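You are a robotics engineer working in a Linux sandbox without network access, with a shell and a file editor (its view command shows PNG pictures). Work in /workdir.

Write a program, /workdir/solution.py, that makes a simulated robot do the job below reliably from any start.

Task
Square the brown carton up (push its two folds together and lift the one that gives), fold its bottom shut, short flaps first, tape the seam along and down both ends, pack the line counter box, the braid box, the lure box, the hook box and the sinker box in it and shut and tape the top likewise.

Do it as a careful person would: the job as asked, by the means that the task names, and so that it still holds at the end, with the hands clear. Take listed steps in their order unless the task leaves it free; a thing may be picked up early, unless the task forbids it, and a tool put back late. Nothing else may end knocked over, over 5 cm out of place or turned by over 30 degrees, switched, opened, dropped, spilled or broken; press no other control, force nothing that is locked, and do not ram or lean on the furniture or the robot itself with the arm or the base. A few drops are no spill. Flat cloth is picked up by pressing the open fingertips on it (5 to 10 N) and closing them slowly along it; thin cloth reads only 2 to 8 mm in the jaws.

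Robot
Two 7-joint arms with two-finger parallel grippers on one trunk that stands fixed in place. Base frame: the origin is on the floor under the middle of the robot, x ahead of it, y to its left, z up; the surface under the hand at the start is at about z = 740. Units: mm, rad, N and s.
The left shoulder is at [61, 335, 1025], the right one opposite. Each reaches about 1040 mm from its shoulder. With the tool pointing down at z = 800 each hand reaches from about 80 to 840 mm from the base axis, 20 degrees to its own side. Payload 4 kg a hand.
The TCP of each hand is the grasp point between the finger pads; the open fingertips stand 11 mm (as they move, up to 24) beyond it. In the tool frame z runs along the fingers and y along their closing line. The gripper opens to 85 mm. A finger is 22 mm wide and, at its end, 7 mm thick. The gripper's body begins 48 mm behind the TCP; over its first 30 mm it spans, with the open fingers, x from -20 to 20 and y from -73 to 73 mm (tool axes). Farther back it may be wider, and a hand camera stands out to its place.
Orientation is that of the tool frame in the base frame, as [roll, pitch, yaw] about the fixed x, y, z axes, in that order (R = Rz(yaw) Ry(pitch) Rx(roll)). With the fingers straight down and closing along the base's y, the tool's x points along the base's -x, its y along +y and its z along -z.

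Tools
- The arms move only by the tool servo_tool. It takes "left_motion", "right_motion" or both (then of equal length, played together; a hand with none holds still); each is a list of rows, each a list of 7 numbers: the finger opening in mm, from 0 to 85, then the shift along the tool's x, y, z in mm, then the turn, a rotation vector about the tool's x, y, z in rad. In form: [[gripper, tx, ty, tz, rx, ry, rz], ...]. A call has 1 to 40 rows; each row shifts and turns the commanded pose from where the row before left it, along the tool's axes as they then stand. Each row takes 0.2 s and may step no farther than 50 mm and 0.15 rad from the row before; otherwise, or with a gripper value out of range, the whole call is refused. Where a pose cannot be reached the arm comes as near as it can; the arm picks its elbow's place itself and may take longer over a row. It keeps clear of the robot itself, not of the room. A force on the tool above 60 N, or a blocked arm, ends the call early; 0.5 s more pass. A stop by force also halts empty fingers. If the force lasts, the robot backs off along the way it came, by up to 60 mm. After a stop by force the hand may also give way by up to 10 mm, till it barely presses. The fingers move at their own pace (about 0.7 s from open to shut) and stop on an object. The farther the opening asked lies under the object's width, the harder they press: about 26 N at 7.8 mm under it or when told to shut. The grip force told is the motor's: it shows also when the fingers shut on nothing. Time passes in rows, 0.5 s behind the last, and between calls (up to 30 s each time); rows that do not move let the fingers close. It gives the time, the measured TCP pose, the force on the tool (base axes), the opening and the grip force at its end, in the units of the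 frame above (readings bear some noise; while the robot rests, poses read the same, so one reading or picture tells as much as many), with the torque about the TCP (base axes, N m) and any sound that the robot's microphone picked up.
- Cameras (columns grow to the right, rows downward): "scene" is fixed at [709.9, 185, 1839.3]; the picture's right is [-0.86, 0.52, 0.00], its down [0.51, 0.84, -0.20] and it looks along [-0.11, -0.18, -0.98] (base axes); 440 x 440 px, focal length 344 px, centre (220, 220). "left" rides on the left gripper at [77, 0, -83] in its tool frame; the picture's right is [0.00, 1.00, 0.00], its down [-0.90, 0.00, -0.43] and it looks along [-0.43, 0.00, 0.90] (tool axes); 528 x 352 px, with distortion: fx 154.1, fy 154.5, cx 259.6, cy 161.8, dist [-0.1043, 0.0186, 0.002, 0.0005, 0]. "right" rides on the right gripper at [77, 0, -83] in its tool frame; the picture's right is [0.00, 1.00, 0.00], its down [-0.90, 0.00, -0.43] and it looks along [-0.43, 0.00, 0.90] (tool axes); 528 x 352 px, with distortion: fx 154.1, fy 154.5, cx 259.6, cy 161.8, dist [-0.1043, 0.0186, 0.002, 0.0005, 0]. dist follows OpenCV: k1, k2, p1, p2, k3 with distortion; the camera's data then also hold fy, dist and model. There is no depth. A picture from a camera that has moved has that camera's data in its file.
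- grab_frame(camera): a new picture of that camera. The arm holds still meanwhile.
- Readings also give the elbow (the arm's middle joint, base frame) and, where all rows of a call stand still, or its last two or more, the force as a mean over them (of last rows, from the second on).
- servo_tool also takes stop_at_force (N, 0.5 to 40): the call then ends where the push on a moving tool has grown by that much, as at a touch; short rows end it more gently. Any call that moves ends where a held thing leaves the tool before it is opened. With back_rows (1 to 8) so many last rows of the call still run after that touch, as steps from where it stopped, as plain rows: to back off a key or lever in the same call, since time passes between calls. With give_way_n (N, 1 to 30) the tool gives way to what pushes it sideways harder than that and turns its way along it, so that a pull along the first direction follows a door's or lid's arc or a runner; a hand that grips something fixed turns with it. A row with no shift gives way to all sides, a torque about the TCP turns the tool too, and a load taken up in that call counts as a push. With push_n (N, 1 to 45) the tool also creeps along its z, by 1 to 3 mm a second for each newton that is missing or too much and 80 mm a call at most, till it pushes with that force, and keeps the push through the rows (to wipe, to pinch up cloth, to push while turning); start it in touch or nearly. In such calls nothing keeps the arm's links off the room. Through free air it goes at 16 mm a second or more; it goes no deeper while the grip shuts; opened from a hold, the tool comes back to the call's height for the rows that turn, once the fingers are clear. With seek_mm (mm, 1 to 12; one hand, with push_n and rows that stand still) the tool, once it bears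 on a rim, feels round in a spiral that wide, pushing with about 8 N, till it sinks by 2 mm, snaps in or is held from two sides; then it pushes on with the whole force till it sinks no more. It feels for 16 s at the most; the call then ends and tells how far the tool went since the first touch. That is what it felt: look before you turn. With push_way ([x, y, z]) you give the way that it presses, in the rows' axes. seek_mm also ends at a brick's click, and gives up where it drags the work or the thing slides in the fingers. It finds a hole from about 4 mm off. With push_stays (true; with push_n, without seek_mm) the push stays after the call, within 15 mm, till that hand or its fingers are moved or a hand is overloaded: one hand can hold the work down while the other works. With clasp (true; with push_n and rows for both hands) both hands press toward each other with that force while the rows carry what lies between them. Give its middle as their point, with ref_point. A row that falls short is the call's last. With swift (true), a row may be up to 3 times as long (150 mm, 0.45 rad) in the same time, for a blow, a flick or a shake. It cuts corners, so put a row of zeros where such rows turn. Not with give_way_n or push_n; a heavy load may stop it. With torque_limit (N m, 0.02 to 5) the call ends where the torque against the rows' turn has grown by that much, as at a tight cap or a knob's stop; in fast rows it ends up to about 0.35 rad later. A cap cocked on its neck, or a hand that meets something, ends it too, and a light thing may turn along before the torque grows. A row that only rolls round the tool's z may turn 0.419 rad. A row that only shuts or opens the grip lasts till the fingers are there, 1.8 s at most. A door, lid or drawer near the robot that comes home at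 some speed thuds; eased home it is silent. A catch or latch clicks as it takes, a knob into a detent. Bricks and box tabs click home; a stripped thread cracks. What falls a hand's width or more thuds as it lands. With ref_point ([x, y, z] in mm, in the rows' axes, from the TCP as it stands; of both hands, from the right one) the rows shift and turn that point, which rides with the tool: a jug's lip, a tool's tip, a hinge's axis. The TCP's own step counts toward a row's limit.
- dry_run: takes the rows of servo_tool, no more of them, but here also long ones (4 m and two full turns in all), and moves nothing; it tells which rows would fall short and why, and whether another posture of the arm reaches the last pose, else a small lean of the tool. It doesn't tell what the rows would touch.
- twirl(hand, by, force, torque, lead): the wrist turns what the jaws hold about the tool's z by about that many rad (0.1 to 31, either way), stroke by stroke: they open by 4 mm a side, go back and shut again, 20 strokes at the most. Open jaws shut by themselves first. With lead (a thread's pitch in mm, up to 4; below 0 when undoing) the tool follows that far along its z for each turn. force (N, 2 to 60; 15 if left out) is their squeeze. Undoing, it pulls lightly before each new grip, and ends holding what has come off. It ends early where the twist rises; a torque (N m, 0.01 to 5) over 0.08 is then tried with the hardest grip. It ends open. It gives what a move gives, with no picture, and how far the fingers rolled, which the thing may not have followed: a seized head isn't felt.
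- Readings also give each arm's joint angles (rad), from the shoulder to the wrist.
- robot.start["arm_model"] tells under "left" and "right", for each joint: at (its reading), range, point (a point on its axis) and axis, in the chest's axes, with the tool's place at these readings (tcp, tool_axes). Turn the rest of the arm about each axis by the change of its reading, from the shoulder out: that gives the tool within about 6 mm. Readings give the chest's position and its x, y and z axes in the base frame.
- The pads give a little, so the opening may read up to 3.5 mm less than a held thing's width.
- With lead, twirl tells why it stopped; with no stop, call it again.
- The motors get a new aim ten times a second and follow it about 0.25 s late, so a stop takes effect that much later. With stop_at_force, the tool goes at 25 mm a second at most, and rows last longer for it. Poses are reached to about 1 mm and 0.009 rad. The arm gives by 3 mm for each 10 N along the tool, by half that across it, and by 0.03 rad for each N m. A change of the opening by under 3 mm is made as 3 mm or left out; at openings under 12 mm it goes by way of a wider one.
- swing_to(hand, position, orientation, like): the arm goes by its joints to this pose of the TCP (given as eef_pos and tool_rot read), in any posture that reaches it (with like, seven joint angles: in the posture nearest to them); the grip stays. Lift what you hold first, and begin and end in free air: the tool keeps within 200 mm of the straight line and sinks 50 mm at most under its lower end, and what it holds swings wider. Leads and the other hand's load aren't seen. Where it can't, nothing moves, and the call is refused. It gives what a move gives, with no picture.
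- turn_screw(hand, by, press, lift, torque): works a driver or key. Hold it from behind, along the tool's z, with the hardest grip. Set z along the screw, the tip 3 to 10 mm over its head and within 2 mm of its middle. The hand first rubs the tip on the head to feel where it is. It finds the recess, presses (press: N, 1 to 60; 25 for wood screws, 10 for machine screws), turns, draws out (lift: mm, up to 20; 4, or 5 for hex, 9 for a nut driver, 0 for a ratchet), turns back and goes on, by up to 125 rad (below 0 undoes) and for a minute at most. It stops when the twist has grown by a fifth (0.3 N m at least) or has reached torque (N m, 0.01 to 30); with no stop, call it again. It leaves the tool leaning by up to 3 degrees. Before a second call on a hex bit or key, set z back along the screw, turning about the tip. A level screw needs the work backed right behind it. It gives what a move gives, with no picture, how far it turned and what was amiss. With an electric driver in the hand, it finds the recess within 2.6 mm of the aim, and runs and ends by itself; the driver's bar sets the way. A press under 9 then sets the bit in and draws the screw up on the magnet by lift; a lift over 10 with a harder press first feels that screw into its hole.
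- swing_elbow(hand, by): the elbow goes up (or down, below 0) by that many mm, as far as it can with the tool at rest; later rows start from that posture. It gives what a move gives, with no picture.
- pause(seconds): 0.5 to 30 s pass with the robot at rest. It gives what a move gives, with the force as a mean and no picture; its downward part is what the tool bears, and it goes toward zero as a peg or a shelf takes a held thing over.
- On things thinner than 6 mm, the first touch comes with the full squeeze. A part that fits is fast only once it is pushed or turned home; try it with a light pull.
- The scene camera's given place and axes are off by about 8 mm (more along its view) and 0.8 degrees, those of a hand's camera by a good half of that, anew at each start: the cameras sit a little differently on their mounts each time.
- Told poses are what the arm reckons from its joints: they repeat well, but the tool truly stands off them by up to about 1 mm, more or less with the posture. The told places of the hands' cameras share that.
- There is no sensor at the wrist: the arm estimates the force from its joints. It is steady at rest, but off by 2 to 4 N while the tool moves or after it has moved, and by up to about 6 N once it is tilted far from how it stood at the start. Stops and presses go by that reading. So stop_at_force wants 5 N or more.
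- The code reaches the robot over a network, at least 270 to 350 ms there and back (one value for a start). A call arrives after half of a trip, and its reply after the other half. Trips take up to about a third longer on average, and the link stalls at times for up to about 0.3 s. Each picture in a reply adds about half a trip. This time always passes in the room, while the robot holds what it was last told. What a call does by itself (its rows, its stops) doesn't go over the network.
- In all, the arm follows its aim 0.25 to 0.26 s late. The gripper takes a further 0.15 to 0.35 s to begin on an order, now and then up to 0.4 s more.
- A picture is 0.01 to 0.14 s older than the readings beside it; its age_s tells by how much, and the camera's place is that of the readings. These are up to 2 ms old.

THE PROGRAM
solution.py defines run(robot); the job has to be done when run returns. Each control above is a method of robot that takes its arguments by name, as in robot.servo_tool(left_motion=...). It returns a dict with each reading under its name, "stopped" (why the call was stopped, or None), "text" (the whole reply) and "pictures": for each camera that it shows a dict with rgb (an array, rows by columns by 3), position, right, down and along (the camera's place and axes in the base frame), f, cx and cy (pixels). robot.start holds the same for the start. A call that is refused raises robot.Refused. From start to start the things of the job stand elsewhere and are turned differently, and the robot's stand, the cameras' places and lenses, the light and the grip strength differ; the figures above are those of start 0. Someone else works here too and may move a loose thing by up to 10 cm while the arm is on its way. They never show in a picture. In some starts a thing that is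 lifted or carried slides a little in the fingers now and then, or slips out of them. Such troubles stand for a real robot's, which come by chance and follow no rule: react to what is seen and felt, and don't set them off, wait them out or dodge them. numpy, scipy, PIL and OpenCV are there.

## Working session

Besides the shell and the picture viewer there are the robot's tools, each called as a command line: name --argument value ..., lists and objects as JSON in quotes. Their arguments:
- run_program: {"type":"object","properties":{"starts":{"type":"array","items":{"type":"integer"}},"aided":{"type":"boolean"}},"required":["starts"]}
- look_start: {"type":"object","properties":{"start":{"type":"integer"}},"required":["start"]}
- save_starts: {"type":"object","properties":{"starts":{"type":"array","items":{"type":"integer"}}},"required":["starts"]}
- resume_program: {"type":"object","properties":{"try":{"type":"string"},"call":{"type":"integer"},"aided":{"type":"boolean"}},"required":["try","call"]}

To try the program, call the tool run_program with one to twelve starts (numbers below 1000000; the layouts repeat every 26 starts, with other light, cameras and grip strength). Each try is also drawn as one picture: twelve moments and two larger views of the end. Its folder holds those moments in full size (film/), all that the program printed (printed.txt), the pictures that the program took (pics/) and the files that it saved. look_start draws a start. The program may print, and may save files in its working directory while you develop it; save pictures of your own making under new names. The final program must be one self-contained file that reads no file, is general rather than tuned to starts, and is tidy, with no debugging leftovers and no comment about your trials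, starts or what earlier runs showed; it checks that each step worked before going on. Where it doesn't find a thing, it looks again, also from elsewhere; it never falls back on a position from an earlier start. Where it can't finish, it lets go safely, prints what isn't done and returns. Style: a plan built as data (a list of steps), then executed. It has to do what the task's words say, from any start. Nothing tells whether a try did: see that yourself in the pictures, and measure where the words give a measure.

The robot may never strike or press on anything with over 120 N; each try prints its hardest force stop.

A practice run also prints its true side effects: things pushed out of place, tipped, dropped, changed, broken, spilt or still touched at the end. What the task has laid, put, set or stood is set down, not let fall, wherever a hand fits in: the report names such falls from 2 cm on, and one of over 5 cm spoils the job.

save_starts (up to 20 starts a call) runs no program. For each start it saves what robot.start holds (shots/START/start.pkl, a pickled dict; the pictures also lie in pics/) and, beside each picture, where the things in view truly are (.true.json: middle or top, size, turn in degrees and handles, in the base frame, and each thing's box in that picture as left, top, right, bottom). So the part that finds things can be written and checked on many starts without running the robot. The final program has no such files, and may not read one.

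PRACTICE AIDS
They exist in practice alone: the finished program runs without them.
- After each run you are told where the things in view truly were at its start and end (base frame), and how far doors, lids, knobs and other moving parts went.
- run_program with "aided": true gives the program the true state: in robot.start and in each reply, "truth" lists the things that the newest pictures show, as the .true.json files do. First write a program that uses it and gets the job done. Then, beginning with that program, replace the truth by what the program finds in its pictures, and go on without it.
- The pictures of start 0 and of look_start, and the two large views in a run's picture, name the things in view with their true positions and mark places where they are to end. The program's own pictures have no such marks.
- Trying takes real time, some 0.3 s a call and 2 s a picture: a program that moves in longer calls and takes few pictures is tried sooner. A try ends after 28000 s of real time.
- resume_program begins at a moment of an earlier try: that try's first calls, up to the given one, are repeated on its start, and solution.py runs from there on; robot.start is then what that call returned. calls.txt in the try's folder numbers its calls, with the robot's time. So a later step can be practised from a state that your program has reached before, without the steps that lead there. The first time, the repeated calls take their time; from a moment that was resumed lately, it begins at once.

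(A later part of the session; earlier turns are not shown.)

```bash
cd /workdir && cat src/70_shut.py
```

```text
# ---------------------------------------------------------------- folding the flaps
# Poses are in the standing carton's frame: x along the seam to the robot's left, y towards the robot.

def on_flap(out, folded, along_flap):
    """A place on the outer face of the flap on this side, and that face's normal."""
    hinge = 112 * out + 47 * Z if abs(out[0]) > 0.5 else 77 * out + 51 * Z
    normal = cos(folded) * out + sin(folded) * Z
    return hinge + along_flap * (cos(folded) * Z - sin(folded) * out) + 2 * normal, normal


def short_finger(hand, folded, off=0):
    out, lean = SIDE[hand] * X, np.interp(folded, (0, 90, 135), (40, 25, 15))
    place, normal = on_flap(out, folded, 60)
    return hand_on(place + off * normal, normal, frame(-sin(lean) * out - cos(lean) * Z, out))


def near_flap_finger(folded, off=0):
    """The right hand bears on the flap's edge at first: a level push would slide the light carton away."""
    R = turn(Y, -25) @ turn(X, -25) @ frame(-Z, -Y)
    if folded < 60:
        return hand_at(on_flap(Y, folded, Carton.FLAP)[0] - 55 * X, R, (0, 0, tip(0) + off))
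    place, normal = on_flap(Y, folded, 64)
    return hand_on(place + off * normal - 55 * X, normal, R)


def far_flap_finger(folded, off=0, lean=0):
    place, normal = on_flap(-Y, folded, 60)
    return hand_on(place + off * normal - 10 * X, normal, turn(X, -lean) @ frame(-sin(35) * X - cos(35) * Z, X))


def on_short_flaps(off, lean):
    """The open left hand by the far wall, with a fingertip on each short flap."""
    return hand_at(vec(0, -45, 30), turn(X, -lean) @ turn(Y, 6) @ frame(-Z, -Y), (0, 0, tip(85) + off))


def bar(x, z, y):
    """The shut right hand, nearly level, with its fingers across the seam."""
    return hand_at(vec(x, y, z), frame(-cos(14) * Y - sin(14) * Z, Z), (-11, 0, 24))


def closing_works():
    return [('left', [short_finger('left', 0, 20), short_finger('left', 60), on_short_flaps(112, 10),
                      raised(far_flap_finger(0, 15, 10), 30), gun_at(-160, 0, 88) @ GUN_GRASP, gun_at(160, 0, 50) @ GUN_GRASP]),
            ('right', [short_finger('right', 0, 20), short_finger('right', 120), near_flap_finger(0, 15),
                       near_flap_finger(90), bar(40, 120, -40), bar(-60, 75, 110)])]


def farthest_fold(job, side, blocks):
    """How far a short flap can be bent into the carton before it meets these blocks."""
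    x, _, z = apply(inverse(job.carton.middle()), outline(blocks, 25)).T
    inward, down = 112 - side * x, 43 - z
    return np.min(90 + np.degrees(np.arctan2(down, inward)), where=np.hypot(inward, down) < Carton.FLAP + 3, initial=135)


def fold_short_flaps(job):
    """Bend both short flaps well past the level, so that they spring back to near it."""
    arms, carton = job.arms, job.carton
    arms.opening.update(left=0, right=0)
    W = job.see_carton()
    overbent = {hand: farthest_fold(job, SIDE[hand], job.contents()) for hand in HANDS}
    for _ in range(2 * TRIES):
        first = {'left': carton.flaps[0], 'right': carton.flaps[2]}
        if sin(carton.flaps[::2]).mean() > 0.9:
            return

        def stroke(hand):
            return [W @ short_finger(hand, folded) for folded in np.linspace(first[hand], overbent[hand], 12)]

        job.bring_both({hand: [W @ short_finger(hand, first[hand], 25)] + stroke(hand) for hand in HANDS})
        before, W = W, job.see_carton()
        if max(apart(before, W)) > 12:
            continue
        arms.move(**{hand: stroke(hand) for hand in HANDS}, speed=40)
        arms.wait(20)
        arms.move(**{hand: [W @ short_finger(hand, folded, 3) for folded in (overbent[hand] - 12, 95, 80)]
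                     + [W @ raised(short_finger(hand, 70, 3), 85)] for hand in HANDS}, speed=60)
        carton.flaps[::2] = 78
        W = job.see_carton({7: (-8, 96), 9: (-8, 96)})
    raise Trouble('the short flaps do not stay down')


def fold_long_flaps(job):
    """Fold both long flaps and keep them shut for a while, so that they stay half shut.

    The short flaps stand up a little and would bar the first long one, so the left hand holds them down meanwhile.
    """
    arms, carton = job.arms, job.carton
    W = job.see_carton()
    for _ in range(2 * TRIES):
        near, far = carton.flaps[1::2]
        if min(near, far) > 46:
            return
        lean = job.least_lean('left', lambda lean: [W @ on_short_flaps(112, lean)], (0, 4, 7, 10))
        hold = far < 20

        def near_stroke():
            return [W @ near_flap_finger(folded) for folded in np.linspace(near, 97, 12)]

        arms.opening.update(left=85, right=0)
        if hold:
            arms.travel('left', [W @ on_short_flaps(off, lean) for off in (112, 0)])
        arms.travel('right', [W @ near_flap_finger(near, 25)] + near_stroke())
        before, W = W, job.see_carton()
        if max(apart(before, W)) > 12:
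            continue
        if hold:
            gap = pose(Carton.FLAP * (sin(carton.flaps[2]) - sin(carton.flaps[0])) / 2 * X)
            arms.move(left=[W @ gap @ on_short_flaps(off, lean) for off in (70, 45)] + [W @ on_short_flaps(0, lean)],
                      speed=50, rest=1)
        arms.move(right=near_stroke(), speed=30, rest=1)
        if hold:
            arms.move(left=W @ on_short_flaps(112, lean))
        carton.flaps[:3] = 90
        W = job.see_carton({8: (-8, 92)})
        if carton.flaps[1] < 70:
            arms.move(right=raised(arms.aim['right'], 100))
            carton.flaps[1] = 30
            W = job.see_carton({8: (-8, 92)}, HANDS)
            continue
        lean = job.least_lean('left', lambda lean: [W @ raised(far_flap_finger(0, 15, lean), 30)], (0, 5, 10, 15))
        stroke = [W @ far_flap_finger(far, 12, lean)] + [W @ far_flap_finger(a, 0, lean) for a in np.linspace(far, 93, 9)]
        arms.opening['left'] = 0
        arms.travel('left', [raised(stroke[0], 40)] + stroke)
        arms.move(right=raised(arms.aim['right'], -7), speed=20)      # pins the carton to the table
        arms.move(left=stroke, speed=30)
        arms.wait(45)
        arms.move(left=[W @ far_flap_finger(a, 3, lean) for a in (80, 65, 50, 38)] + [W @ raised(far_flap_finger(38, 3, lean), 50)],
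                  right=[W @ near_flap_finger(a, 5) for a in (80, 65, 50, 38)] + [W @ near_flap_finger(38, 50)], speed=50)
        carton.flaps[:] = 87, 50, 87, 50
        W = job.see_carton({8: (-8, 92), 10: (-8, 92)})
    raise Trouble('the long flaps do not fold')


# ---------------------------------------------------------------- the tape gun

GUN_GRASP = pose((-95, -30, 5), frame(vec(sin(52), 0, -cos(52)), Z))
HANDLE_END = vec(-178, -30, 6)


def end_pinch(G, askew=0, pitch=25):
    """The left hand round the very end of the gun's handle, pointing along it and down by the pitch."""
    return G @ pose(HANDLE_END, turn(Z, askew) @ frame(vec(cos(pitch), 0, -sin(pitch)), Z))


def shove_gun(job, plan):
    """Slide the gun on the table by the end of its handle.

    From the gun's pose, plan gives how far to swivel it about its roll and how far then to pull it.
    """
    arms, G = job.arms, job.gun.place()
    arms.opening['left'] = 60
    for _ in range(TRIES):
        swivel, pull = plan(G)
        turned = G @ upright(0, 0, 0, swivel)
        goal = turned @ pose((-pull, 0, 0))
        pitch = job.least_lean('left', lambda pitch: [end_pinch(G, swivel, pitch), end_pinch(goal, 0, pitch)], (49, 41, 33, 25), 12)
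        arc = [end_pinch(G @ upright(0, 0, 0, a), swivel - a, pitch) for a in np.linspace(0, swivel, 5)]
        pulled = end_pinch(goal, 0, pitch)
        arms.travel('left', [arc[0] @ pose((12, 0, -65))] + arc + [pulled, pulled @ pose((12, 0, -65))])
        before, G = G, job.see(job.gun, ['left'])
        if max(apart(before, G)) < 6:
            break
    arms.move(left=arc[0], speed=60)
    arms.opening['left'] = 42
    arms.move(left=arc, speed=25)
    arms.grip(left=0)
    if arms.width('left') > 15:
        arms.go(left=pulled, speed=40, rest=1)
        job.gun.put(goal)
    arms.grip(left=60)
    arms.move(left=arms.aim['left'] @ pose((12, 0, -65)), speed=60)
    job.see(job.gun, ['left'])


def draw_gun_near(job):
    """Swivel and pull the gun no farther than it takes for the left hand to reach round its handle."""
    chain = job.arms.chain['left']

    def plan(G):
        turned = (yaw_of(G) - yaw_of(job.gun_home) + 180) % 360 - 180
        least = next((a for a in range(0, 30, 2) if chain.spare_reach(end_pinch(G, a)) > 5), 30)
        ways = [(a, pull) for a in range(least, int(max(least, 21 - turned)) + 1) for pull in range(0, 200, 5)]
        return max(ways, key=lambda way: 9 * min(10, chain.spare_reach(
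            G @ upright(0, 0, 0, way[0]) @ pose((-way[1], 0, 0)) @ GUN_GRASP)) - way[0] - way[1])

    for _ in range(TRIES):
        if chain.spare_reach(job.gun.place() @ GUN_GRASP) > 3:
            return
        shove_gun(job, plan)
    if chain.spare_reach(job.gun.place() @ GUN_GRASP) < 0:
        raise Trouble('the tape gun is out of reach')


def push_gun_home(job):
    def plan(G):
        return 0, -apply(inverse(G), job.gun_home[:3, 3])[0]

    for _ in range(TRIES):
        if abs(plan(job.gun.place())[1]) < 22:
            return
        shove_gun(job, plan)
    raise Trouble('the tape gun is not back in its place')


def gun_at(x, z, pitch):
    """The gun with its roller's axle at (x, z) over the seam and its handle raised by this angle."""
    nose, back = -cos(pitch) * X - sin(pitch) * Z, cos(pitch) * Z - sin(pitch) * X
    return pose((x, 0, z), np.column_stack([nose, back, Y])) @ pose(-Gun.ROLLER)


def way_up(grasp):
    """The gun's way off the table: first nearer, for the stretched arm can hardly lift it."""
    back = -grasp[:3, 2] * (1, 1, 0) / sin(52)
    return [pose(nearer * back + height * Z) @ grasp for nearer, height in ((3, 8), (60, 22), (100, 150))]


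def lift_gun(job, hold, later=()):
    """Lift the gun by this hold on its handle; False if it was not where it had been seen or the jaws did not get it."""
    arms, gun = job.arms, job.gun
    G = gun.place()
    arms.opening['left'] = 60
    arms.travel('left', [backed(G @ hold, 110), G @ hold, *way_up(G @ hold)], later)
    if max(apart(job.see(gun, ['left']), G)) > 15 or arms.chain['left'].spare_reach(gun.place() @ hold) < 0:
        return False
    grasp = gun.place() @ hold
    arms.move(left=backed(grasp, 55))
    if arms.go(left=grasp, speed=60, rest=1, guard=15 if gun.fallen else None):
        arms.grip(left=0)
        if abs(arms.width('left') - np.abs(hold[:3, 1]) @ (0, 22, 32)) < 3.5:
            if job.gun_rest is None:
                job.gun_rest = gun.place()
            gun.hold(arms.pose('left') @ inverse(hold))
            job.pick('left', gun)
            arms.move(left=way_up(grasp), speed=45)
            return True
        arms.grip(left=60)
    arms.move(left=backed(grasp, 110))
    return False


def take_gun(job, later):
    """Take the gun by its handle, in a posture that suits the later poses."""
    for _ in range(2 * TRIES):
        draw_gun_near(job)
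        if lift_gun(job, GUN_GRASP, later):
            return
    raise Trouble('the tape gun cannot be taken')


def lay_gun_down(job):
    arms = job.arms
    rest = job.gun_rest @ inverse(job.grasp['left'])
    arms.travel('left', [*way_up(rest)[::-1], rest])
    rest = job.gun_rest @ inverse(job.present_grasp('left'))
    arms.move(left=way_up(rest)[1::-1], speed=60)
    arms.go(left=raised(rest, -1), speed=25, rest=1, guard=12)
    job.let_go('left', 60, job.gun_rest)
    arms.move(left=backed(arms.aim['left'], 110))
    job.see(job.gun, ['left'])


def hold_from_above(job):
    """The best hold for the left hand on the handle of the fallen gun."""
    gun = job.gun
    G, up = gun.place(), turn(X, -90 * gun.attitude) @ Z
    around = job.things(gun) + job.room()[1:] + gun.bulk()[1:]

    def room(hold):
        path = [backed(G @ hold, 110), G @ hold, *way_up(G @ hold)]
        return min(*(distances(apply(M, hand_points(60)), around).min() for M in (path[1], backed(path[1], 40))), 3,
                   job.arms.chain['left'].spare_reach(*path))

    return max((pose(vec(x, -30, 0) + 5 * up, frame(sin(lean) * X - cos(lean) * up, np.sign(lean) * (X + up)))
                for lean in (52, 40, 25, 10, -5, -20) for x in (-95, -115)), key=room)


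def meeting(job):
    """A pose for the gun in the air, and there the paths to the present hold, to the roll and to the proper grasp."""
    arms, hold, ways = job.arms, inverse(job.grasp['left']), []
    for yaw, pitch, rolled, onwards in itertools.product((-90, -70, -50), (0, 25, 45), range(0, 360, 30), (0, 35, 70)):
        G = pose((690, 30, 1170), turn(Z, yaw) @ turn(Y, pitch) @ turn(X, rolled))
        on_roll = G @ pose(rotation=turn(Z, -onwards)) @ pose(42 * Y, frame(-Y, X))
        paths = [(hand, [backed(M, 90), M]) for hand, M in (('left', G @ hold), ('right', on_roll), ('left', G @ GUN_GRASP))]
        if distances(apply(on_roll, hand_points(85)), [block(G @ hold, (-56, 99), (-73, 73), (-350, -45))]).min() > 15:
            ways.append((max(np.linalg.norm(wrist(path[1]) - (520, 300 * SIDE[hand], 1330)) for hand, path in paths), G, paths))
    ways.sort(key=lambda way: way[0])
    return max(ways[:8], key=lambda way: min((arms.postures(*path) or [(-1,)])[0][0] for path in way[2]))[1:]


def regrip_gun(job):
    """Pass the gun to the right hand, which takes it by the roll, and take it back by the proper grasp."""
    arms, gun = job.arms, job.gun
    G, paths = meeting(job)
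    arms.travel('left', paths[0][1][::-1], others=paths[1][1])
    for hand, path in paths[1:]:
        giver = OTHER[hand]
        arms.opening[hand] = 85
        arms.travel(hand, path)
        arms.move(**{hand: path[1]}, speed=25, rest=1, guard=15)
        arms.grip(**{hand: 0})
        if arms.width(hand) < 19:
            raise Trouble('the %s hand does not get the tape gun' % hand)
        job.let_go(giver, 85, G)
        gun.hold(G)
        job.pick(hand, gun)
        arms.move(**{giver: backed(arms.aim[giver], 90)}, speed=25, guard=15)
    job.park('right')


@contextlib.contextmanager
def minding_the_gun(job):
    """End some work where the gun slips out of the hand, and take note of its fall."""
    try:
        yield
    except Lost:
        for hand in list(job.held):
            job.let_go(hand, 60, job.under(hand, Gun.HEIGHT))
        job.gun.fallen = True


def restore_gun(job):
    """If the gun has fallen, pick it up as it lies and lay it back where it lay."""
    for _ in range(2 * TRIES):
        if not job.gun.fallen:
            return
        job.park('right')
        job.see(job.gun, HANDS)
        hold = hold_from_above(job)
        with minding_the_gun(job):
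            if lift_gun(job, hold):
                if max(apart(hold, GUN_GRASP)) > 1:
                    regrip_gun(job)
                lay_gun_down(job)
    if job.gun.fallen:
        raise Trouble('the tape gun cannot be picked up')


# Where the roller's axle is aimed (x, z) and the handle's pitch.  The aim lies a little inside the carton,
# and the springs of arm and grip turn that into the roller's pressure.
UP_THE_NEAR_END = [(-135, -5, 88), (-115, -5, 88), (-115, 48, 88), (-118, 62, 88), (-113, 70, 88), (-99, 69, 88),
                   (-88, 61, 88), (-70, 60, 88)]
ALONG_THE_SEAM = [(0, 60, 65), (80, 60, 40)]
DOWN_THE_FAR_END = [(110, 60, 35), (119, 59, 33), (123, 54, 31), (121, 45, 30), (113, 42, 30), (113, 0, 30),
                    (115, 0, 40)]
CUTTING = [(115, 0, pitch) for pitch in (47, 52, 56, 60)]
AWAY = [(140, 0, 56), (170, 40, 56)]


def hold_flaps(job):
    """Press the long flaps down with the right hand, its fingertips just past the far flap's edge."""
    arms, carton = job.arms, job.carton
    arms.opening['right'] = 0
    for _ in range(TRIES):
        W = job.see_carton({8: (30, 92), 10: (30, 92)}, ['left'])
        y = max(on_flap(-Y, carton.flaps[3], Carton.FLAP)[0][1] - 6, -27)
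        above, pressing = W @ bar(40, 75 + Carton.FLAP * cos(min(carton.flaps[1::2])), y), W @ bar(40, 44, y)
        arms.travel('right', [above, pressing, W @ bar(40, 75, 110), W @ bar(-60, 75, 110), W @ bar(-60, 45, -2)],
                    others=[W @ gun_at(x, z, 88) @ GUN_GRASP for x, z in ((-165, 30), (-115, -5), (-70, 60))])
        arms.move(right=pressing, speed=40, rest=1)
        carton.flaps[:] = 88
        W = job.see_carton({10: (30, 92)})
        if carton.flaps[3] > 80:
            return W
        arms.move(right=above, speed=60)
    raise Trouble('the flaps cannot be held shut')


def run_tape(job, way):
    """With the gun in hand, lay one strip up the near end, along the seam and down the far end, and cut it."""
    arms = job.arms
    arms.travel('left', way)
    W, grasp = job.see_carton(), inverse(job.present_grasp('left'))

    def roll(stations, speed=30):
        arms.move(left=[W @ gun_at(*station) @ grasp for station in stations], speed=speed, rest=1)

    roll(UP_THE_NEAR_END)
    arms.move(right=[raised(arms.aim['right'], 25), W @ bar(40, 75, 110)])
    roll(ALONG_THE_SEAM, 45)
    arms.move(right=[W @ bar(-60, 75, 110), W @ bar(-60, 70, -2)])
    arms.move(right=W @ bar(-60, 44, -2), speed=20, rest=1)
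    W = job.see_carton()
    roll(DOWN_THE_FAR_END)
    for station in CUTTING:
        roll([station])
        if arms.heard('snap'):
            break
    roll(AWAY, 60)


def tape_shows(view, W, strip, beside):
    """How much the colour along a strip on the carton differs from that on both sides of it."""
    colours = [np.log(np.median(sample(view.rgb, view.pixels(apply(W, strip + k * beside))), axis=0) + 10)
               for k in (0, -1, 1)]
    return min(np.linalg.norm(colours[0] - other) for other in colours[1:])


def taped(job):
    """Whether tape is seen down both ends and along the seam."""
    W = job.carton.middle()
    for hand in HANDS:
        eyes = [vec(SIDE[hand] * (300 - k / 2), 30 + k, 190 + k / 2) for k in (0, 40, 80, 120)]
        job.arms.travel(hand, [job.arms.roomy(hand, [W @ camera_at(eye, vec(SIDE[hand] * 100, 0, 20)) for eye in eyes])])
    W, marks = job.see_carton(), []
    for hand, view in zip(HANDS, job.take(*HANDS)):
        down = np.array([(SIDE[hand] * 114, y, z) for y in range(-12, 13, 4) for z in range(12, 26, 3)])
        top = np.array([(SIDE[hand] * x, y, 54) for y in (-15, -10, 10, 15) for x in range(10, 80, 8)])
        marks += [tape_shows(view, W, strip, 48 * Y) for strip in (down, top)]
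    return min(marks) > 0.05


def tape_seam(job):
    arms = job.arms
    restore_gun(job)
    for _ in range(TRIES):
        W = hold_flaps(job)
        way = [W @ gun_at(*station) @ GUN_GRASP
               for station in [(-165, 30, 88)] + UP_THE_NEAR_END + ALONG_THE_SEAM + DOWN_THE_FAR_END + CUTTING + AWAY]
        with minding_the_gun(job):
            take_gun(job, way)
            run_tape(job, way)
            lay_gun_down(job)
        arms.move(right=[raised(arms.aim['right'], 30), W @ bar(0, 130, 100)])
        restore_gun(job)
        if taped(job):
            return
    raise Trouble('the tape does not show all along')


# ---------------------------------------------------------------- turning the carton over

def clasp(hand, rolled, off, lifted):
    """The open hand with its fingertips at an end wall, while the carton is rolled about its seam."""
    end, pitch = SIDE[hand] * X, 30 - rolled * 65 / 180
    return raised(pose(rotation=turn(X, rolled)) @ hand_on((114 + off) * end, end, frame(-cos(pitch) * end - sin(pitch) * Z, -Z), 85), lifted)


def clasping_works(rolled):
    return [(hand, [clasp(hand, rolled, 50, 20), clasp(hand, rolled, 0, 85)]) for hand in HANDS]


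def turn_over(job):
    """Clasp the carton by its ends, roll it half a turn and set it down on its taped bottom."""
    arms, carton = job.arms, job.carton
    if carton.state[2] < ON_LEGS - 30:
        return
    packing = [('left', [pose((x, 15, 180), turn(X, 7) @ DOWN) for x in (-26, 40)]),
               ('right', [pose((-48, -20, 180), turn(X, -16) @ DOWN)])]
    goal = job.best_spot(ON_BOTTOM + 1, packing + closing_works() + clasping_works(180), 40)
    arms.opening.update(left=85, right=85)
    W = carton.middle()
    for _ in range(TRIES):
        W = upright(*W[:3, 3], yaw_of(W))
        high = raised(goal, W[2, 3] - goal[2, 3])

        def roll(hand, nearer):
            return [between(W, high, a / 180) @ pose(nearer * sin(a) * Y) @ clasp(hand, a, -4, 85) for a in range(0, 181, 15)]

        nearer = max(job.least_lean(hand, lambda nearer: roll(hand, nearer), (0, 25, 50, 75), 15) for hand in HANDS)
        ways = {hand: roll(hand, nearer) + [goal @ clasp(hand, 180, -4, 20)] for hand in HANDS}
        job.bring_both({hand: [W @ clasp(hand, 0, 50, 20), W @ clasp(hand, 0, 0, 0)] + ways[hand] for hand in HANDS})
        before, W = W, job.see_carton()
        if max(apart(before, W)) < 8:
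            break
    arms.move(**{hand: W @ clasp(hand, 0, 8, 0) for hand in HANDS}, speed=80)
    arms.move(**{hand: W @ clasp(hand, 0, -4, 0) for hand in HANDS}, speed=15, rest=1)
    arms.move(**{hand: W @ clasp(hand, 0, -4, 40) for hand in HANDS}, speed=60)
    arms.move(**ways, speed=80, spin=28)
    arms.move(**{hand: goal @ clasp(hand, 180, -4, 0) for hand in HANDS}, speed=25, rest=2)
    arms.move(**{hand: [goal @ clasp(hand, 180, 15, 0), goal @ clasp(hand, 180, 50, 70)] for hand in HANDS}, speed=80)
    carton.put(raised(goal, -1))
    carton.state[6:] = [180 - carton.angle] + [0] * 4 + [90] * 4
    job.see_carton(hands=HANDS)
```

```bash
cd /workdir && cat src/10_geometry.py src/20_arms.py
```

```text
"""Square a flat carton, shut and tape its bottom, pack five boxes and shut and tape its top.

Lengths are in mm, angles in degrees unless they are joint angles, and poses are 4 x 4
matrices in the base frame.  The job is the list PLAN at the end of this file.
"""
import contextlib
import itertools
import re

import cv2
import numpy as np
from scipy.spatial.transform import Rotation

HANDS = ('left', 'right')
SIDE = {'left': 1, 'right': -1}
OTHER = {'left': 'right', 'right': 'left'}
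TABLE = 740.0
X, Y, Z = np.eye(3)


class Trouble(Exception):
    """A step could not be done."""


class NoWay(Trouble):
    """An arm finds no free way to a pose."""


class Lost(Trouble):
    """What a hand held has slipped out of it."""


# ---------------------------------------------------------------- geometry

def vec(*values):
    return np.array(values, float)


def unit(v):
    return np.asarray(v, float) / np.linalg.norm(v)


def sin(degrees):
    return np.sin(np.radians(degrees))


def cos(degrees):
    return np.cos(np.radians(degrees))


def from_rotvec(v):
    return cv2.Rodrigues(np.asarray(v, float))[0]


def to_rotvec(R):
    return Rotation.from_matrix(R).as_rotvec()


def turn(axis, degrees):
    return from_rotvec(axis * np.radians(degrees))


def frame(z, x):
    """The rotation whose z axis is z and whose x axis is as near to x as it can be."""
    z = unit(z)
    x = unit(x - z * (x @ z))
    return np.column_stack([x, np.cross(z, x), z])


def pose(place=(0, 0, 0), rotation=np.eye(3)):
    M = np.eye(4)
    M[:3, :3], M[:3, 3] = rotation, place
    return M


def upright(x, y, z, yaw):
    return pose((x, y, z), turn(Z, yaw))


def yaw_of(M):
    return np.degrees(np.arctan2(M[1, 0], M[0, 0]))


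def inverse(M):
    return pose(-M[:3, :3].T @ M[:3, 3], M[:3, :3].T)


def apply(M, points):
    return np.asarray(points, float) @ M[:3, :3].T + M[:3, 3]


def raised(M, height):
    return pose(M[:3, 3] + height * Z, M[:3, :3])


def backed(M, length):
    """A tool pose drawn back along the fingers."""
    return M @ pose(-length * Z)


def between(A, B, share):
    step = to_rotvec(A[:3, :3].T @ B[:3, :3])
    return pose(A[:3, 3] + share * (B[:3, 3] - A[:3, 3]), A[:3, :3] @ from_rotvec(share * step))


def apart(A, B):
    """Distance and angle between two poses."""
    angle = np.linalg.norm(to_rotvec(A[:3, :3].T @ B[:3, :3]))
    return np.linalg.norm(B[:3, 3] - A[:3, 3]), np.degrees(angle)


def in_steps(A, B, shift, angle):
    """How many steps of at most this shift and angle lead from A to B."""
    distance, turned = apart(A, B)
    return int(max(1, np.ceil(max(distance / shift, turned / angle) - 1e-6)))


def block(M, x, y, z):
    """A cuboid that spans these ranges in the frame M, as its middle's pose and half sizes."""
    low, high = np.array([x, y, z], float).T
    return M @ pose((low + high) / 2), np.abs(high - low) / 2


def rod(a, b, radius):
    M = pose(a, frame(b - a, vec(0.1, 0.2, 1)))
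    return block(M, (-radius, radius), (-radius, radius), (0, np.linalg.norm(b - a) + radius / 2))


def distances(points, blocks):
    """Each point's distance from the nearest block, below 0 inside one."""
    nearest = np.full(len(points), 999.0)
    for M, half in blocks:
        out = np.abs((points - M[:3, 3]) @ M[:3, :3]) - half
        nearest = np.minimum(nearest, np.linalg.norm(np.maximum(out, 0), axis=1) + np.minimum(out.max(1), 0))
    return nearest


def outline(blocks, count=7):
    """Points along the edges of blocks."""
    steps = np.linspace(-1, 1, count)
    edges = np.array([np.roll((t, a, b), k) for t in steps for a in (-1, 1) for b in (-1, 1) for k in range(3)])
    return np.concatenate([apply(M, edges * half) for M, half in blocks] + [np.empty((0, 3))])


# ---------------------------------------------------------------- the arms

WRIST = 309.5                 # from the wrist's centre to the TCP
LENS = vec(77, 0, -83)        # the hand camera in the tool frame
DOWN = frame(-Z, X)


def tip(opening):
    """How far the fingertips stand beyond the TCP."""
    return 24 - 57 * (1 - np.sqrt(1 - (opening / 114 - 0.11) ** 2))


def wrist(M):
    return M[:3, 3] - WRIST * M[:3, 2]


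def hand_at(place, rotation, point):
    """The tool pose that brings this point of the hand to a place."""
    return pose(place - rotation @ np.asarray(point, float), rotation)


def hand_on(place, normal, rotation, opening=0):
    """The tool pose in which the fingertips' nearest edge touches a surface."""
    stand_off = 11 * abs(normal @ rotation[:, 0]) + (opening / 2 + 7) * abs(normal @ rotation[:, 1])
    return hand_at(place + stand_off * normal, rotation, (0, 0, tip(opening)))


def camera_at(place, target, up=Z):
    return hand_at(place, frame(target - place, up), LENS)


def hand_points(opening):
    """Points on the hand's outline in the tool frame."""
    half, end = opening / 2, tip(opening)
    lower, upper = min(half + 33, 73), 63 + opening / 9
    profile = np.array([(11, half, end), (11, half + 7, end), (11, half + 9, -12), (18, half + 12, -18),
                        (18, lower, -21), (18, upper, -78)])
    finger = [*np.linspace(profile[:-1], profile[1:], 4).reshape(-1, 3), (20, 15, -48)]
    fittings = [(88, 13, -82), (99, 13, -100), (-56, 22, -80), (-56, 22, -116), (84, 47, -140), (84, 47, -162)]
    return np.array([(sx * x, sy * y, z) for x, y, z in finger for sx in (1, -1) for sy in (1, -1)]
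                    + [(x, sy * y, z) for x, y, z in fittings for sy in (1, -1)]
                    + [(39 * cos(a), 39 * sin(a), -s) for s in range(100, 290, 20) for a in range(0, 360, 45)], float)


class Chain:
    """Kinematics of one arm."""

    def __init__(self, start, hand):
        model = start['arm_model'][hand]
        chest = pose(start['chest position'], np.array(start['chest axes']).T)
        self.zero = np.array(model['at'])
        self.low, self.high = np.array(model['range']).T
        self.points = apply(chest, model['point'])
        self.axes = np.array([chest[:3, :3] @ unit(axis) for axis in model['axis']])
        x, _, z = np.array(model['tool_axes'])
        self.tool = chest @ pose(model['tcp'], frame(z, x))
        self.shoulder = self.points[1]

    def forward(self, q):
        """The tool's pose, and each joint's place and axis."""
        R, shift = np.eye(3), np.zeros(3)
        points, axes = np.empty((7, 3)), np.empty((7, 3))
        for i in range(7):
            points[i], axes[i] = R @ self.points[i] + shift, R @ self.axes[i]
            R = R @ from_rotvec(self.axes[i] * (q[i] - self.zero[i]))
            shift = points[i] - R @ self.points[i]
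        return pose(shift, R) @ self.tool, points, axes

    def solve(self, goal, q, rounds, centring=0.0):
        """Joint angles near q that reach the goal, or None."""
        low, high = self.low + 0.03, self.high - 0.03
        for k in range(rounds):
            M, points, axes = self.forward(q)
            error = np.r_[(goal[:3, 3] - M[:3, 3]) / 300, to_rotvec(goal[:3, :3] @ M[:3, :3].T)]
            if np.linalg.norm(error) < 1e-3 and (k > 8 or not centring):
                break
            J = np.vstack([np.cross(axes, M[:3, 3] - points).T / 300, axes.T])
            pull = -centring * ((2 * q - low - high) / (high - low)) ** 5 * (np.arange(7) != 3)
            for _ in range(2):
                step = pull + J.T @ np.linalg.solve(J @ J.T + 1e-3 * np.eye(6), error - J @ pull)
                stuck = ((q >= high) & (step > 0)) | ((q <= low) & (step < 0))
                if not stuck.any():
                    break
                J = J * ~stuck
            q = np.clip(q + step * min(1, 0.4 / (np.abs(step).max() + 1e-9)), low, high)
        return q if np.linalg.norm(error) < 7e-3 else None

    def follow(self, path, q):
        """The postures along a path, or None where it leaves the arm's reach."""
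        track = [q]
        for A, B in zip(path, path[1:]):
            count = in_steps(A, B, 60, 18)
            for i in range(count):
                q = self.solve(between(A, B, (i + 1) / count), q, 16)
                if q is None:
                    return None
                track.append(q)
        return np.array(track)

    def ease(self, track, taken):
        """A mark for postures: high for joints far from their ends, a bent wrist, an elbow up and out, and a free arm."""
        room = min(np.minimum(track - self.low, self.high - track).min(), 0.15 + np.abs(track[:, 5]).min() / 2)
        links = np.array([self.links(q) for q in track[::-2]])
        free = distances(links.reshape(-1, 3), taken).min() - 48
        outwards = np.cross(Z, links[:, -1] - self.shoulder) * np.sign(self.shoulder[1])
        elbow_out = ((links[:, 3] - self.shoulder) * outwards).sum(axis=1) / np.linalg.norm(outwards, axis=1)
        return (min(room, 0.35) + min(links[:, 3, 2].min() - 1250, 0) / 1000 + min(elbow_out.min() + 60, 0) / 800
                + min(free - 30, 0) / 150)

    def links(self, q):
        """Points along the arm from the middle of the upper arm to the wrist."""
        joints = self.forward(q)[1]
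        return np.vstack([np.linspace(joints[2], joints[3], 4), np.linspace(joints[3], joints[5], 7)])

    def postures(self, path, now, taken=()):
        """Marks and postures at the start of a path from which it can be followed, the best first."""
        seeds = [vec(a, 0.8, -a, 1.2, b, c, d) for a in (-0.5, 0.5) for b, c in ((0, 1), (0, -1), (1.8, 1), (-1.8, 1))
                 for d in (-1.8, 1.8)]
        found = []
        for seed in [now] + seeds:
            q = self.solve(path[0], seed, 60, centring=0.1)
            if q is not None and q[1] > -0.3 and all(np.abs(q - other).max() > 0.3 for _, other in found):
                track = self.follow(path, q)
                if track is not None:
                    change = 0.07 * np.abs(q - now)[:6].max() + 0.01 * abs(q - now)[6]
                    found.append((self.ease(track, taken) - change, q))
        return sorted(found, key=lambda item: -item[0])

    def legs(self, a, b):
        """The straight way between two postures, in pieces over which the tool keeps near a straight line."""
        if np.abs(b - a).max() < 1e-6:
            return []
        track = np.linspace(a, b, 3 + int(np.abs(b - a).max() / 0.1))
        places = np.array([self.forward(q)[0][:3, 3] for q in track])
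        strays = np.linalg.norm(places - np.linspace(places[0], places[-1], len(track)), axis=1).max()
        if strays < 160 and places[:, 2].min() > places[[0, -1], 2].min() - 35:
            return [track]
        return self.legs(a, (a + b) / 2) + self.legs((a + b) / 2, b)

    def spare_reach(self, *poses):
        """How much farther the arm could stretch at the worst of these tool poses."""
        return min(728 - np.linalg.norm(wrist(M) - self.shoulder) for M in poses)


class Arms:
    """Moves the two arms and keeps what they last told."""

    def __init__(self, robot, obstacles):
        self.robot, self.obstacles = robot, obstacles
        self.chain = {hand: Chain(robot.start, hand) for hand in HANDS}
        self.told = robot.start
        self.aim = {hand: self.pose(hand) for hand in HANDS}
        self.opening = dict.fromkeys(HANDS, 85)
        self.load = dict.fromkeys(HANDS, ())      # blocks in the tool frame of what each hand carries
        self.least_width = dict.fromkeys(HANDS, 0)
        self.margin = 25                          # how far a way through free air keeps off things

    def pose(self, hand):
        return pose(self.told[hand + '_eef_pos'], Rotation.from_euler('xyz', self.told[hand + '_tool_rot']).as_matrix())

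    def joints(self, hand):
        return np.array(self.told[hand + '_joint angles'])

    def force(self, hand):
        return np.array(self.told[hand + '_force'])

    def width(self, hand):
        return self.told[hand + '_grip_width']

    def heard(self, sound):
        """Whether this was the last sound of the last call."""
        return bool(re.search(r'heard:.*%s\W*$' % sound, self.told['text'], re.MULTILINE))

    def body(self, hand, posture=None):
        """Blocks that hold the arm and its hand, as they stand or in another posture."""
        M, joints, _ = self.chain[hand].forward(self.joints(hand) if posture is None else posture)
        M = self.pose(hand) if posture is None else M
        half = self.width(hand) / 2
        return [rod(joints[1], joints[3], 55), rod(joints[3], joints[5], 50),
                block(M, (-45, 45), (-45, 45), (-WRIST - 45, -80)), block(M, (-56, 99), (-30, 30), (-162, -85)),
                block(M, (-20, 20), (-72, 72), (-85, -46))] + [
                part for side in (1, -1) for part in (block(M, (-20, 20), (side * (half - 12), side * 72), (-46, -15)),
                                                      block(M, (-11, 11), (side * half, side * (half + 9)), (-15, 22)))]

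    def note(self, reply, **aims):
        """Take in the reply to a call that was to bring hands to these poses.  False if it did not."""
        self.told = reply
        arrived = not reply['stopped'] and 'out of reach' not in reply['text']
        self.aim.update(aims if arrived else {hand: self.pose(hand) for hand in aims})
        for hand in HANDS:
            if self.load[hand] and self.width(hand) < self.least_width[hand]:
                self.load[hand] = ()
                raise Lost('the %s hand has lost what it held' % hand)
        return arrived

    def wait(self, seconds):
        for left in np.arange(seconds, 0, -30):
            self.note(self.robot.pause(seconds=float(min(left, 30))))

    def stopped_idly(self, hands):
        """Whether the last call ended only because a pushing finger lost touch or a joint fell behind."""
        why = self.told['stopped'] or ''
        unloaded = all(np.linalg.norm(self.force(hand)) < 12 for hand in hands)
        return 'left the tool' in why or ('blocked' in why and unloaded)

    def rows(self, hand, poses):
        steps = [inverse(A) @ B for A, B in zip([self.aim[hand]] + poses, poses)]
        return [[float(v) for v in (self.opening[hand], *S[:3, 3], *to_rotvec(S[:3, :3]))] for S in steps]

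    def go(self, speed=150, spin=34, rest=0, guard=None, **ways):
        """Lead the named hands through poses together, at mm/s and degrees/s.  False if it ended early."""
        ways = {hand: way if isinstance(way, list) else [way] for hand, way in ways.items()}
        plan = {hand: [self.aim[hand]] for hand in ways}
        for k in range(max(map(len, ways.values()))):
            legs = {hand: (plan[hand][-1], way[min(k, len(way) - 1)]) for hand, way in ways.items()}
            count = max(in_steps(*leg, speed / 5, spin / 5) for leg in legs.values())
            for hand, leg in legs.items():
                plan[hand] += [between(*leg, (i + 1) / count) for i in range(count)]
        plan = {hand: poses[1:] + poses[-1:] * rest for hand, poses in plan.items()}
        options = {'stop_at_force': guard} if guard else {}
        stops = 0
        while all(plan.values()):
            reply = self.robot.servo_tool(**{hand + '_motion': self.rows(hand, poses[:40]) for hand, poses in plan.items()},
                                          **options)
            if self.note(reply, **{hand: poses[:40][-1] for hand, poses in plan.items()}):
                plan = {hand: poses[40:] for hand, poses in plan.items()}
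            elif stops < 4 and self.stopped_idly(plan):
                stops, row = stops + 1, max(0, int(re.search(r'row (\d+)', reply['stopped']).group(1)) - 1)
                plan = {hand: [between(self.aim[hand], poses[row], s) for s in (0.2, 0.4, 0.6, 0.8)] + poses[row:]
                        for hand, poses in plan.items()}
            else:
                return False
        return True

    def move(self, **how):
        """As go, for a move that has to run to its end."""
        if not self.go(**how):
            raise Trouble('a move ended early (%s)' % (self.told['stopped'] or 'out of reach'))

    def grip(self, **openings):
        self.opening.update(openings)
        self.go(rest=4, **{hand: self.aim[hand] for hand in openings})

    def reaches(self, hand, path):
        """Whether the robot itself can follow a path from its present posture."""
        poses = [self.aim[hand]] + path
        legs = [i + 1 for i in range(len(path))]
        length = np.cumsum([apart(poses[i - 1], poses[i]) for i in legs], axis=0)
        count = min(40, int(((length[:, 0] < 3900) & (length[:, 1] < 700)).sum()))
        reply = self.robot.dry_run(**{hand + '_motion': self.rows(hand, path[:count])})
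        return 'would fall short: row' not in reply['text']

    def clear(self, hand, track):
        """Whether arm, hand and load keep off everything in these postures; near the ends less room will do."""
        other, chain = OTHER[hand], self.chain[hand]
        blocks = self.obstacles() + self.body(other) + [(self.pose(other) @ M, half) for M, half in self.load[other]]
        shape = np.vstack([hand_points(self.opening[hand]), outline(self.load[hand], 4)])
        points = np.array([np.vstack([chain.links(q), apply(chain.forward(q)[0], shape)]) for q in track])
        room = distances(points.reshape(-1, 3), blocks).reshape(len(track), -1)
        room = np.minimum(room[:, :11].min(axis=1) - 48, room[:, 11:].min(axis=1))
        needs = [min(room[end] - 3, room[end] / 2) + np.linalg.norm(points[:, 11] - points[end, 11], axis=1) / 5
                 for end in (0, -1)]
        return room[-1] > -5 and (room >= np.minimum(np.minimum(*needs), self.margin)).all()

    def roomy(self, hand, poses):
        """The first of these poses that is within reach and well off everything, or the nearest to that."""
        blocks, shape = self.obstacles() + self.body(OTHER[hand]), hand_points(self.opening[hand])
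        return max(poses, key=lambda M: min(self.chain[hand].spare_reach(M), 5,
                                            distances(apply(M, shape), blocks).min() - 25))

    def aloft(self, hand, M, height):
        """A pose raised, and drawn towards the shoulder as far as it takes to stay within reach."""
        chain = self.chain[hand]
        toward = unit((chain.shoulder - M[:3, 3]) * (1, 1, 0))
        poses = [pose(height * Z + back * toward) @ M for back in range(0, 200, 10)]
        return next((M for M in poses if chain.spare_reach(M) > 10), poses[-1])

    def travel(self, hand, path, later=(), others=()):
        """Bring a hand through free air to the start of a path.

        The posture has to suit all of the path.  As far as can be, it also suits the later poses
        and leaves the other arm room for the poses named as others.
        """
        other = OTHER[hand]
        taken = self.body(other)
        for _, q in self.postures(other, others)[:1] if others else ():
            taken += self.body(other, q) + self.body(other, self.chain[other].follow(others, q)[-1])
        near = distances(apply(path[0], hand_points(self.opening[hand])), self.obstacles()).min() < 70
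        leads = [[self.aloft(hand, path[0], height)] for height in (90, 180)]
        for lift, margin in ((0, 25), (130, 25), (0, 10), (130, 10), (0, 2)):
            self.margin = margin
            if lift:
                self.glide(hand, [self.aloft(hand, self.aim[hand], lift)], -1)
            if self.glide(hand, path, -1 if self.load[hand] else 0.15, later, taken):
                return
            best = self.postures(hand, path, later, taken)
            if best and best[0][0] < 0.25 and self.glide(hand, path, best[0][0] - 0.05, later, taken):
                return
            for lead in (*leads, []) if near else ([], *leads):
                goals = self.postures(hand, lead + path, later, taken) if lead else best
                if self.swing(hand, lead + path, goals) and (not lead or self.glide(hand, path, -1)):
                    return
            if self.glide(hand, path, -1):
                return
        raise NoWay('the %s arm finds no way to %s' % (hand, path[0][:3, 3].round()))

    def postures(self, hand, path, later=(), taken=()):
        """Marks and postures for a path and the later poses, or failing that for the path alone."""
        chain, now = self.chain[hand], self.joints(hand)
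        return later and chain.postures([*path, *later], now, taken) or chain.postures(path, now, taken)

    def glide(self, hand, path, ease, later=(), taken=()):
        """Go to the start of a path in the present posture, if that is good for it."""
        chain, start, goal = self.chain[hand], self.aim[hand], path[0]
        top = max(start[2, 3], goal[2, 3])
        for extra in (None, 0, 50, 100, 170):
            via = [] if extra is None else [self.aloft(hand, M, top + extra - M[2, 3]) for M in (start, goal)]
            lead = chain.follow([start] + via + [goal], self.joints(hand))
            if lead is None or not self.clear(hand, lead):
                continue
            rest = chain.follow([*path, *later], lead[-1])
            if rest is not None and chain.ease(rest, taken) > ease and self.reaches(hand, via + path):
                return self.go(**{hand: via + [goal]}, speed=220, spin=40)
        return False

    def swing(self, hand, path, goals):
        """Go to the start of a path by the joints, into one of these marked postures.

        On the way the arm may be raised by some share towards a pose in which the hand is high above everything.
        Postures with a joint near its end are left out, for the robot may take another one in their stead.
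        """
        chain, now = self.chain[hand], self.joints(hand)
        room = max(self.margin, 12) / 100
        goals = [q for _, q in goals if np.delete(np.minimum(q - chain.low, chain.high - q), 3).min() > room]
        for goal, lift in itertools.product(goals[:3], (0, 0.5, 1)):
            high = [q + lift * (vec(0, 0.3, 0, 1.3, 0, 0, 0) - q) * (0, 1, 0, 1, 0, 0, 0) for q in (now, goal)]
            legs = [leg for a, b in zip([now] + high, high + [goal]) for leg in chain.legs(a, b)]
            if not self.clear(hand, np.concatenate(legs)):
                continue
            for leg in legs:
                M = path[0] if leg is legs[-1] else chain.forward(leg[-1])[0]
                try:
                    reply = self.robot.swing_to(hand=hand, position=M[:3, 3].tolist(), like=leg[-1].tolist(),
                                                orientation=Rotation.from_matrix(M[:3, :3]).as_euler('xyz').tolist())
                except self.robot.Refused:
                    break
                if not self.note(reply, **{hand: M}) or np.abs(self.joints(hand) - leg[-1]).max() > 0.6:
                    return False
            else:
                return self.reaches(hand, path)
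            if leg is not legs[0]:
                return False
        return False
```

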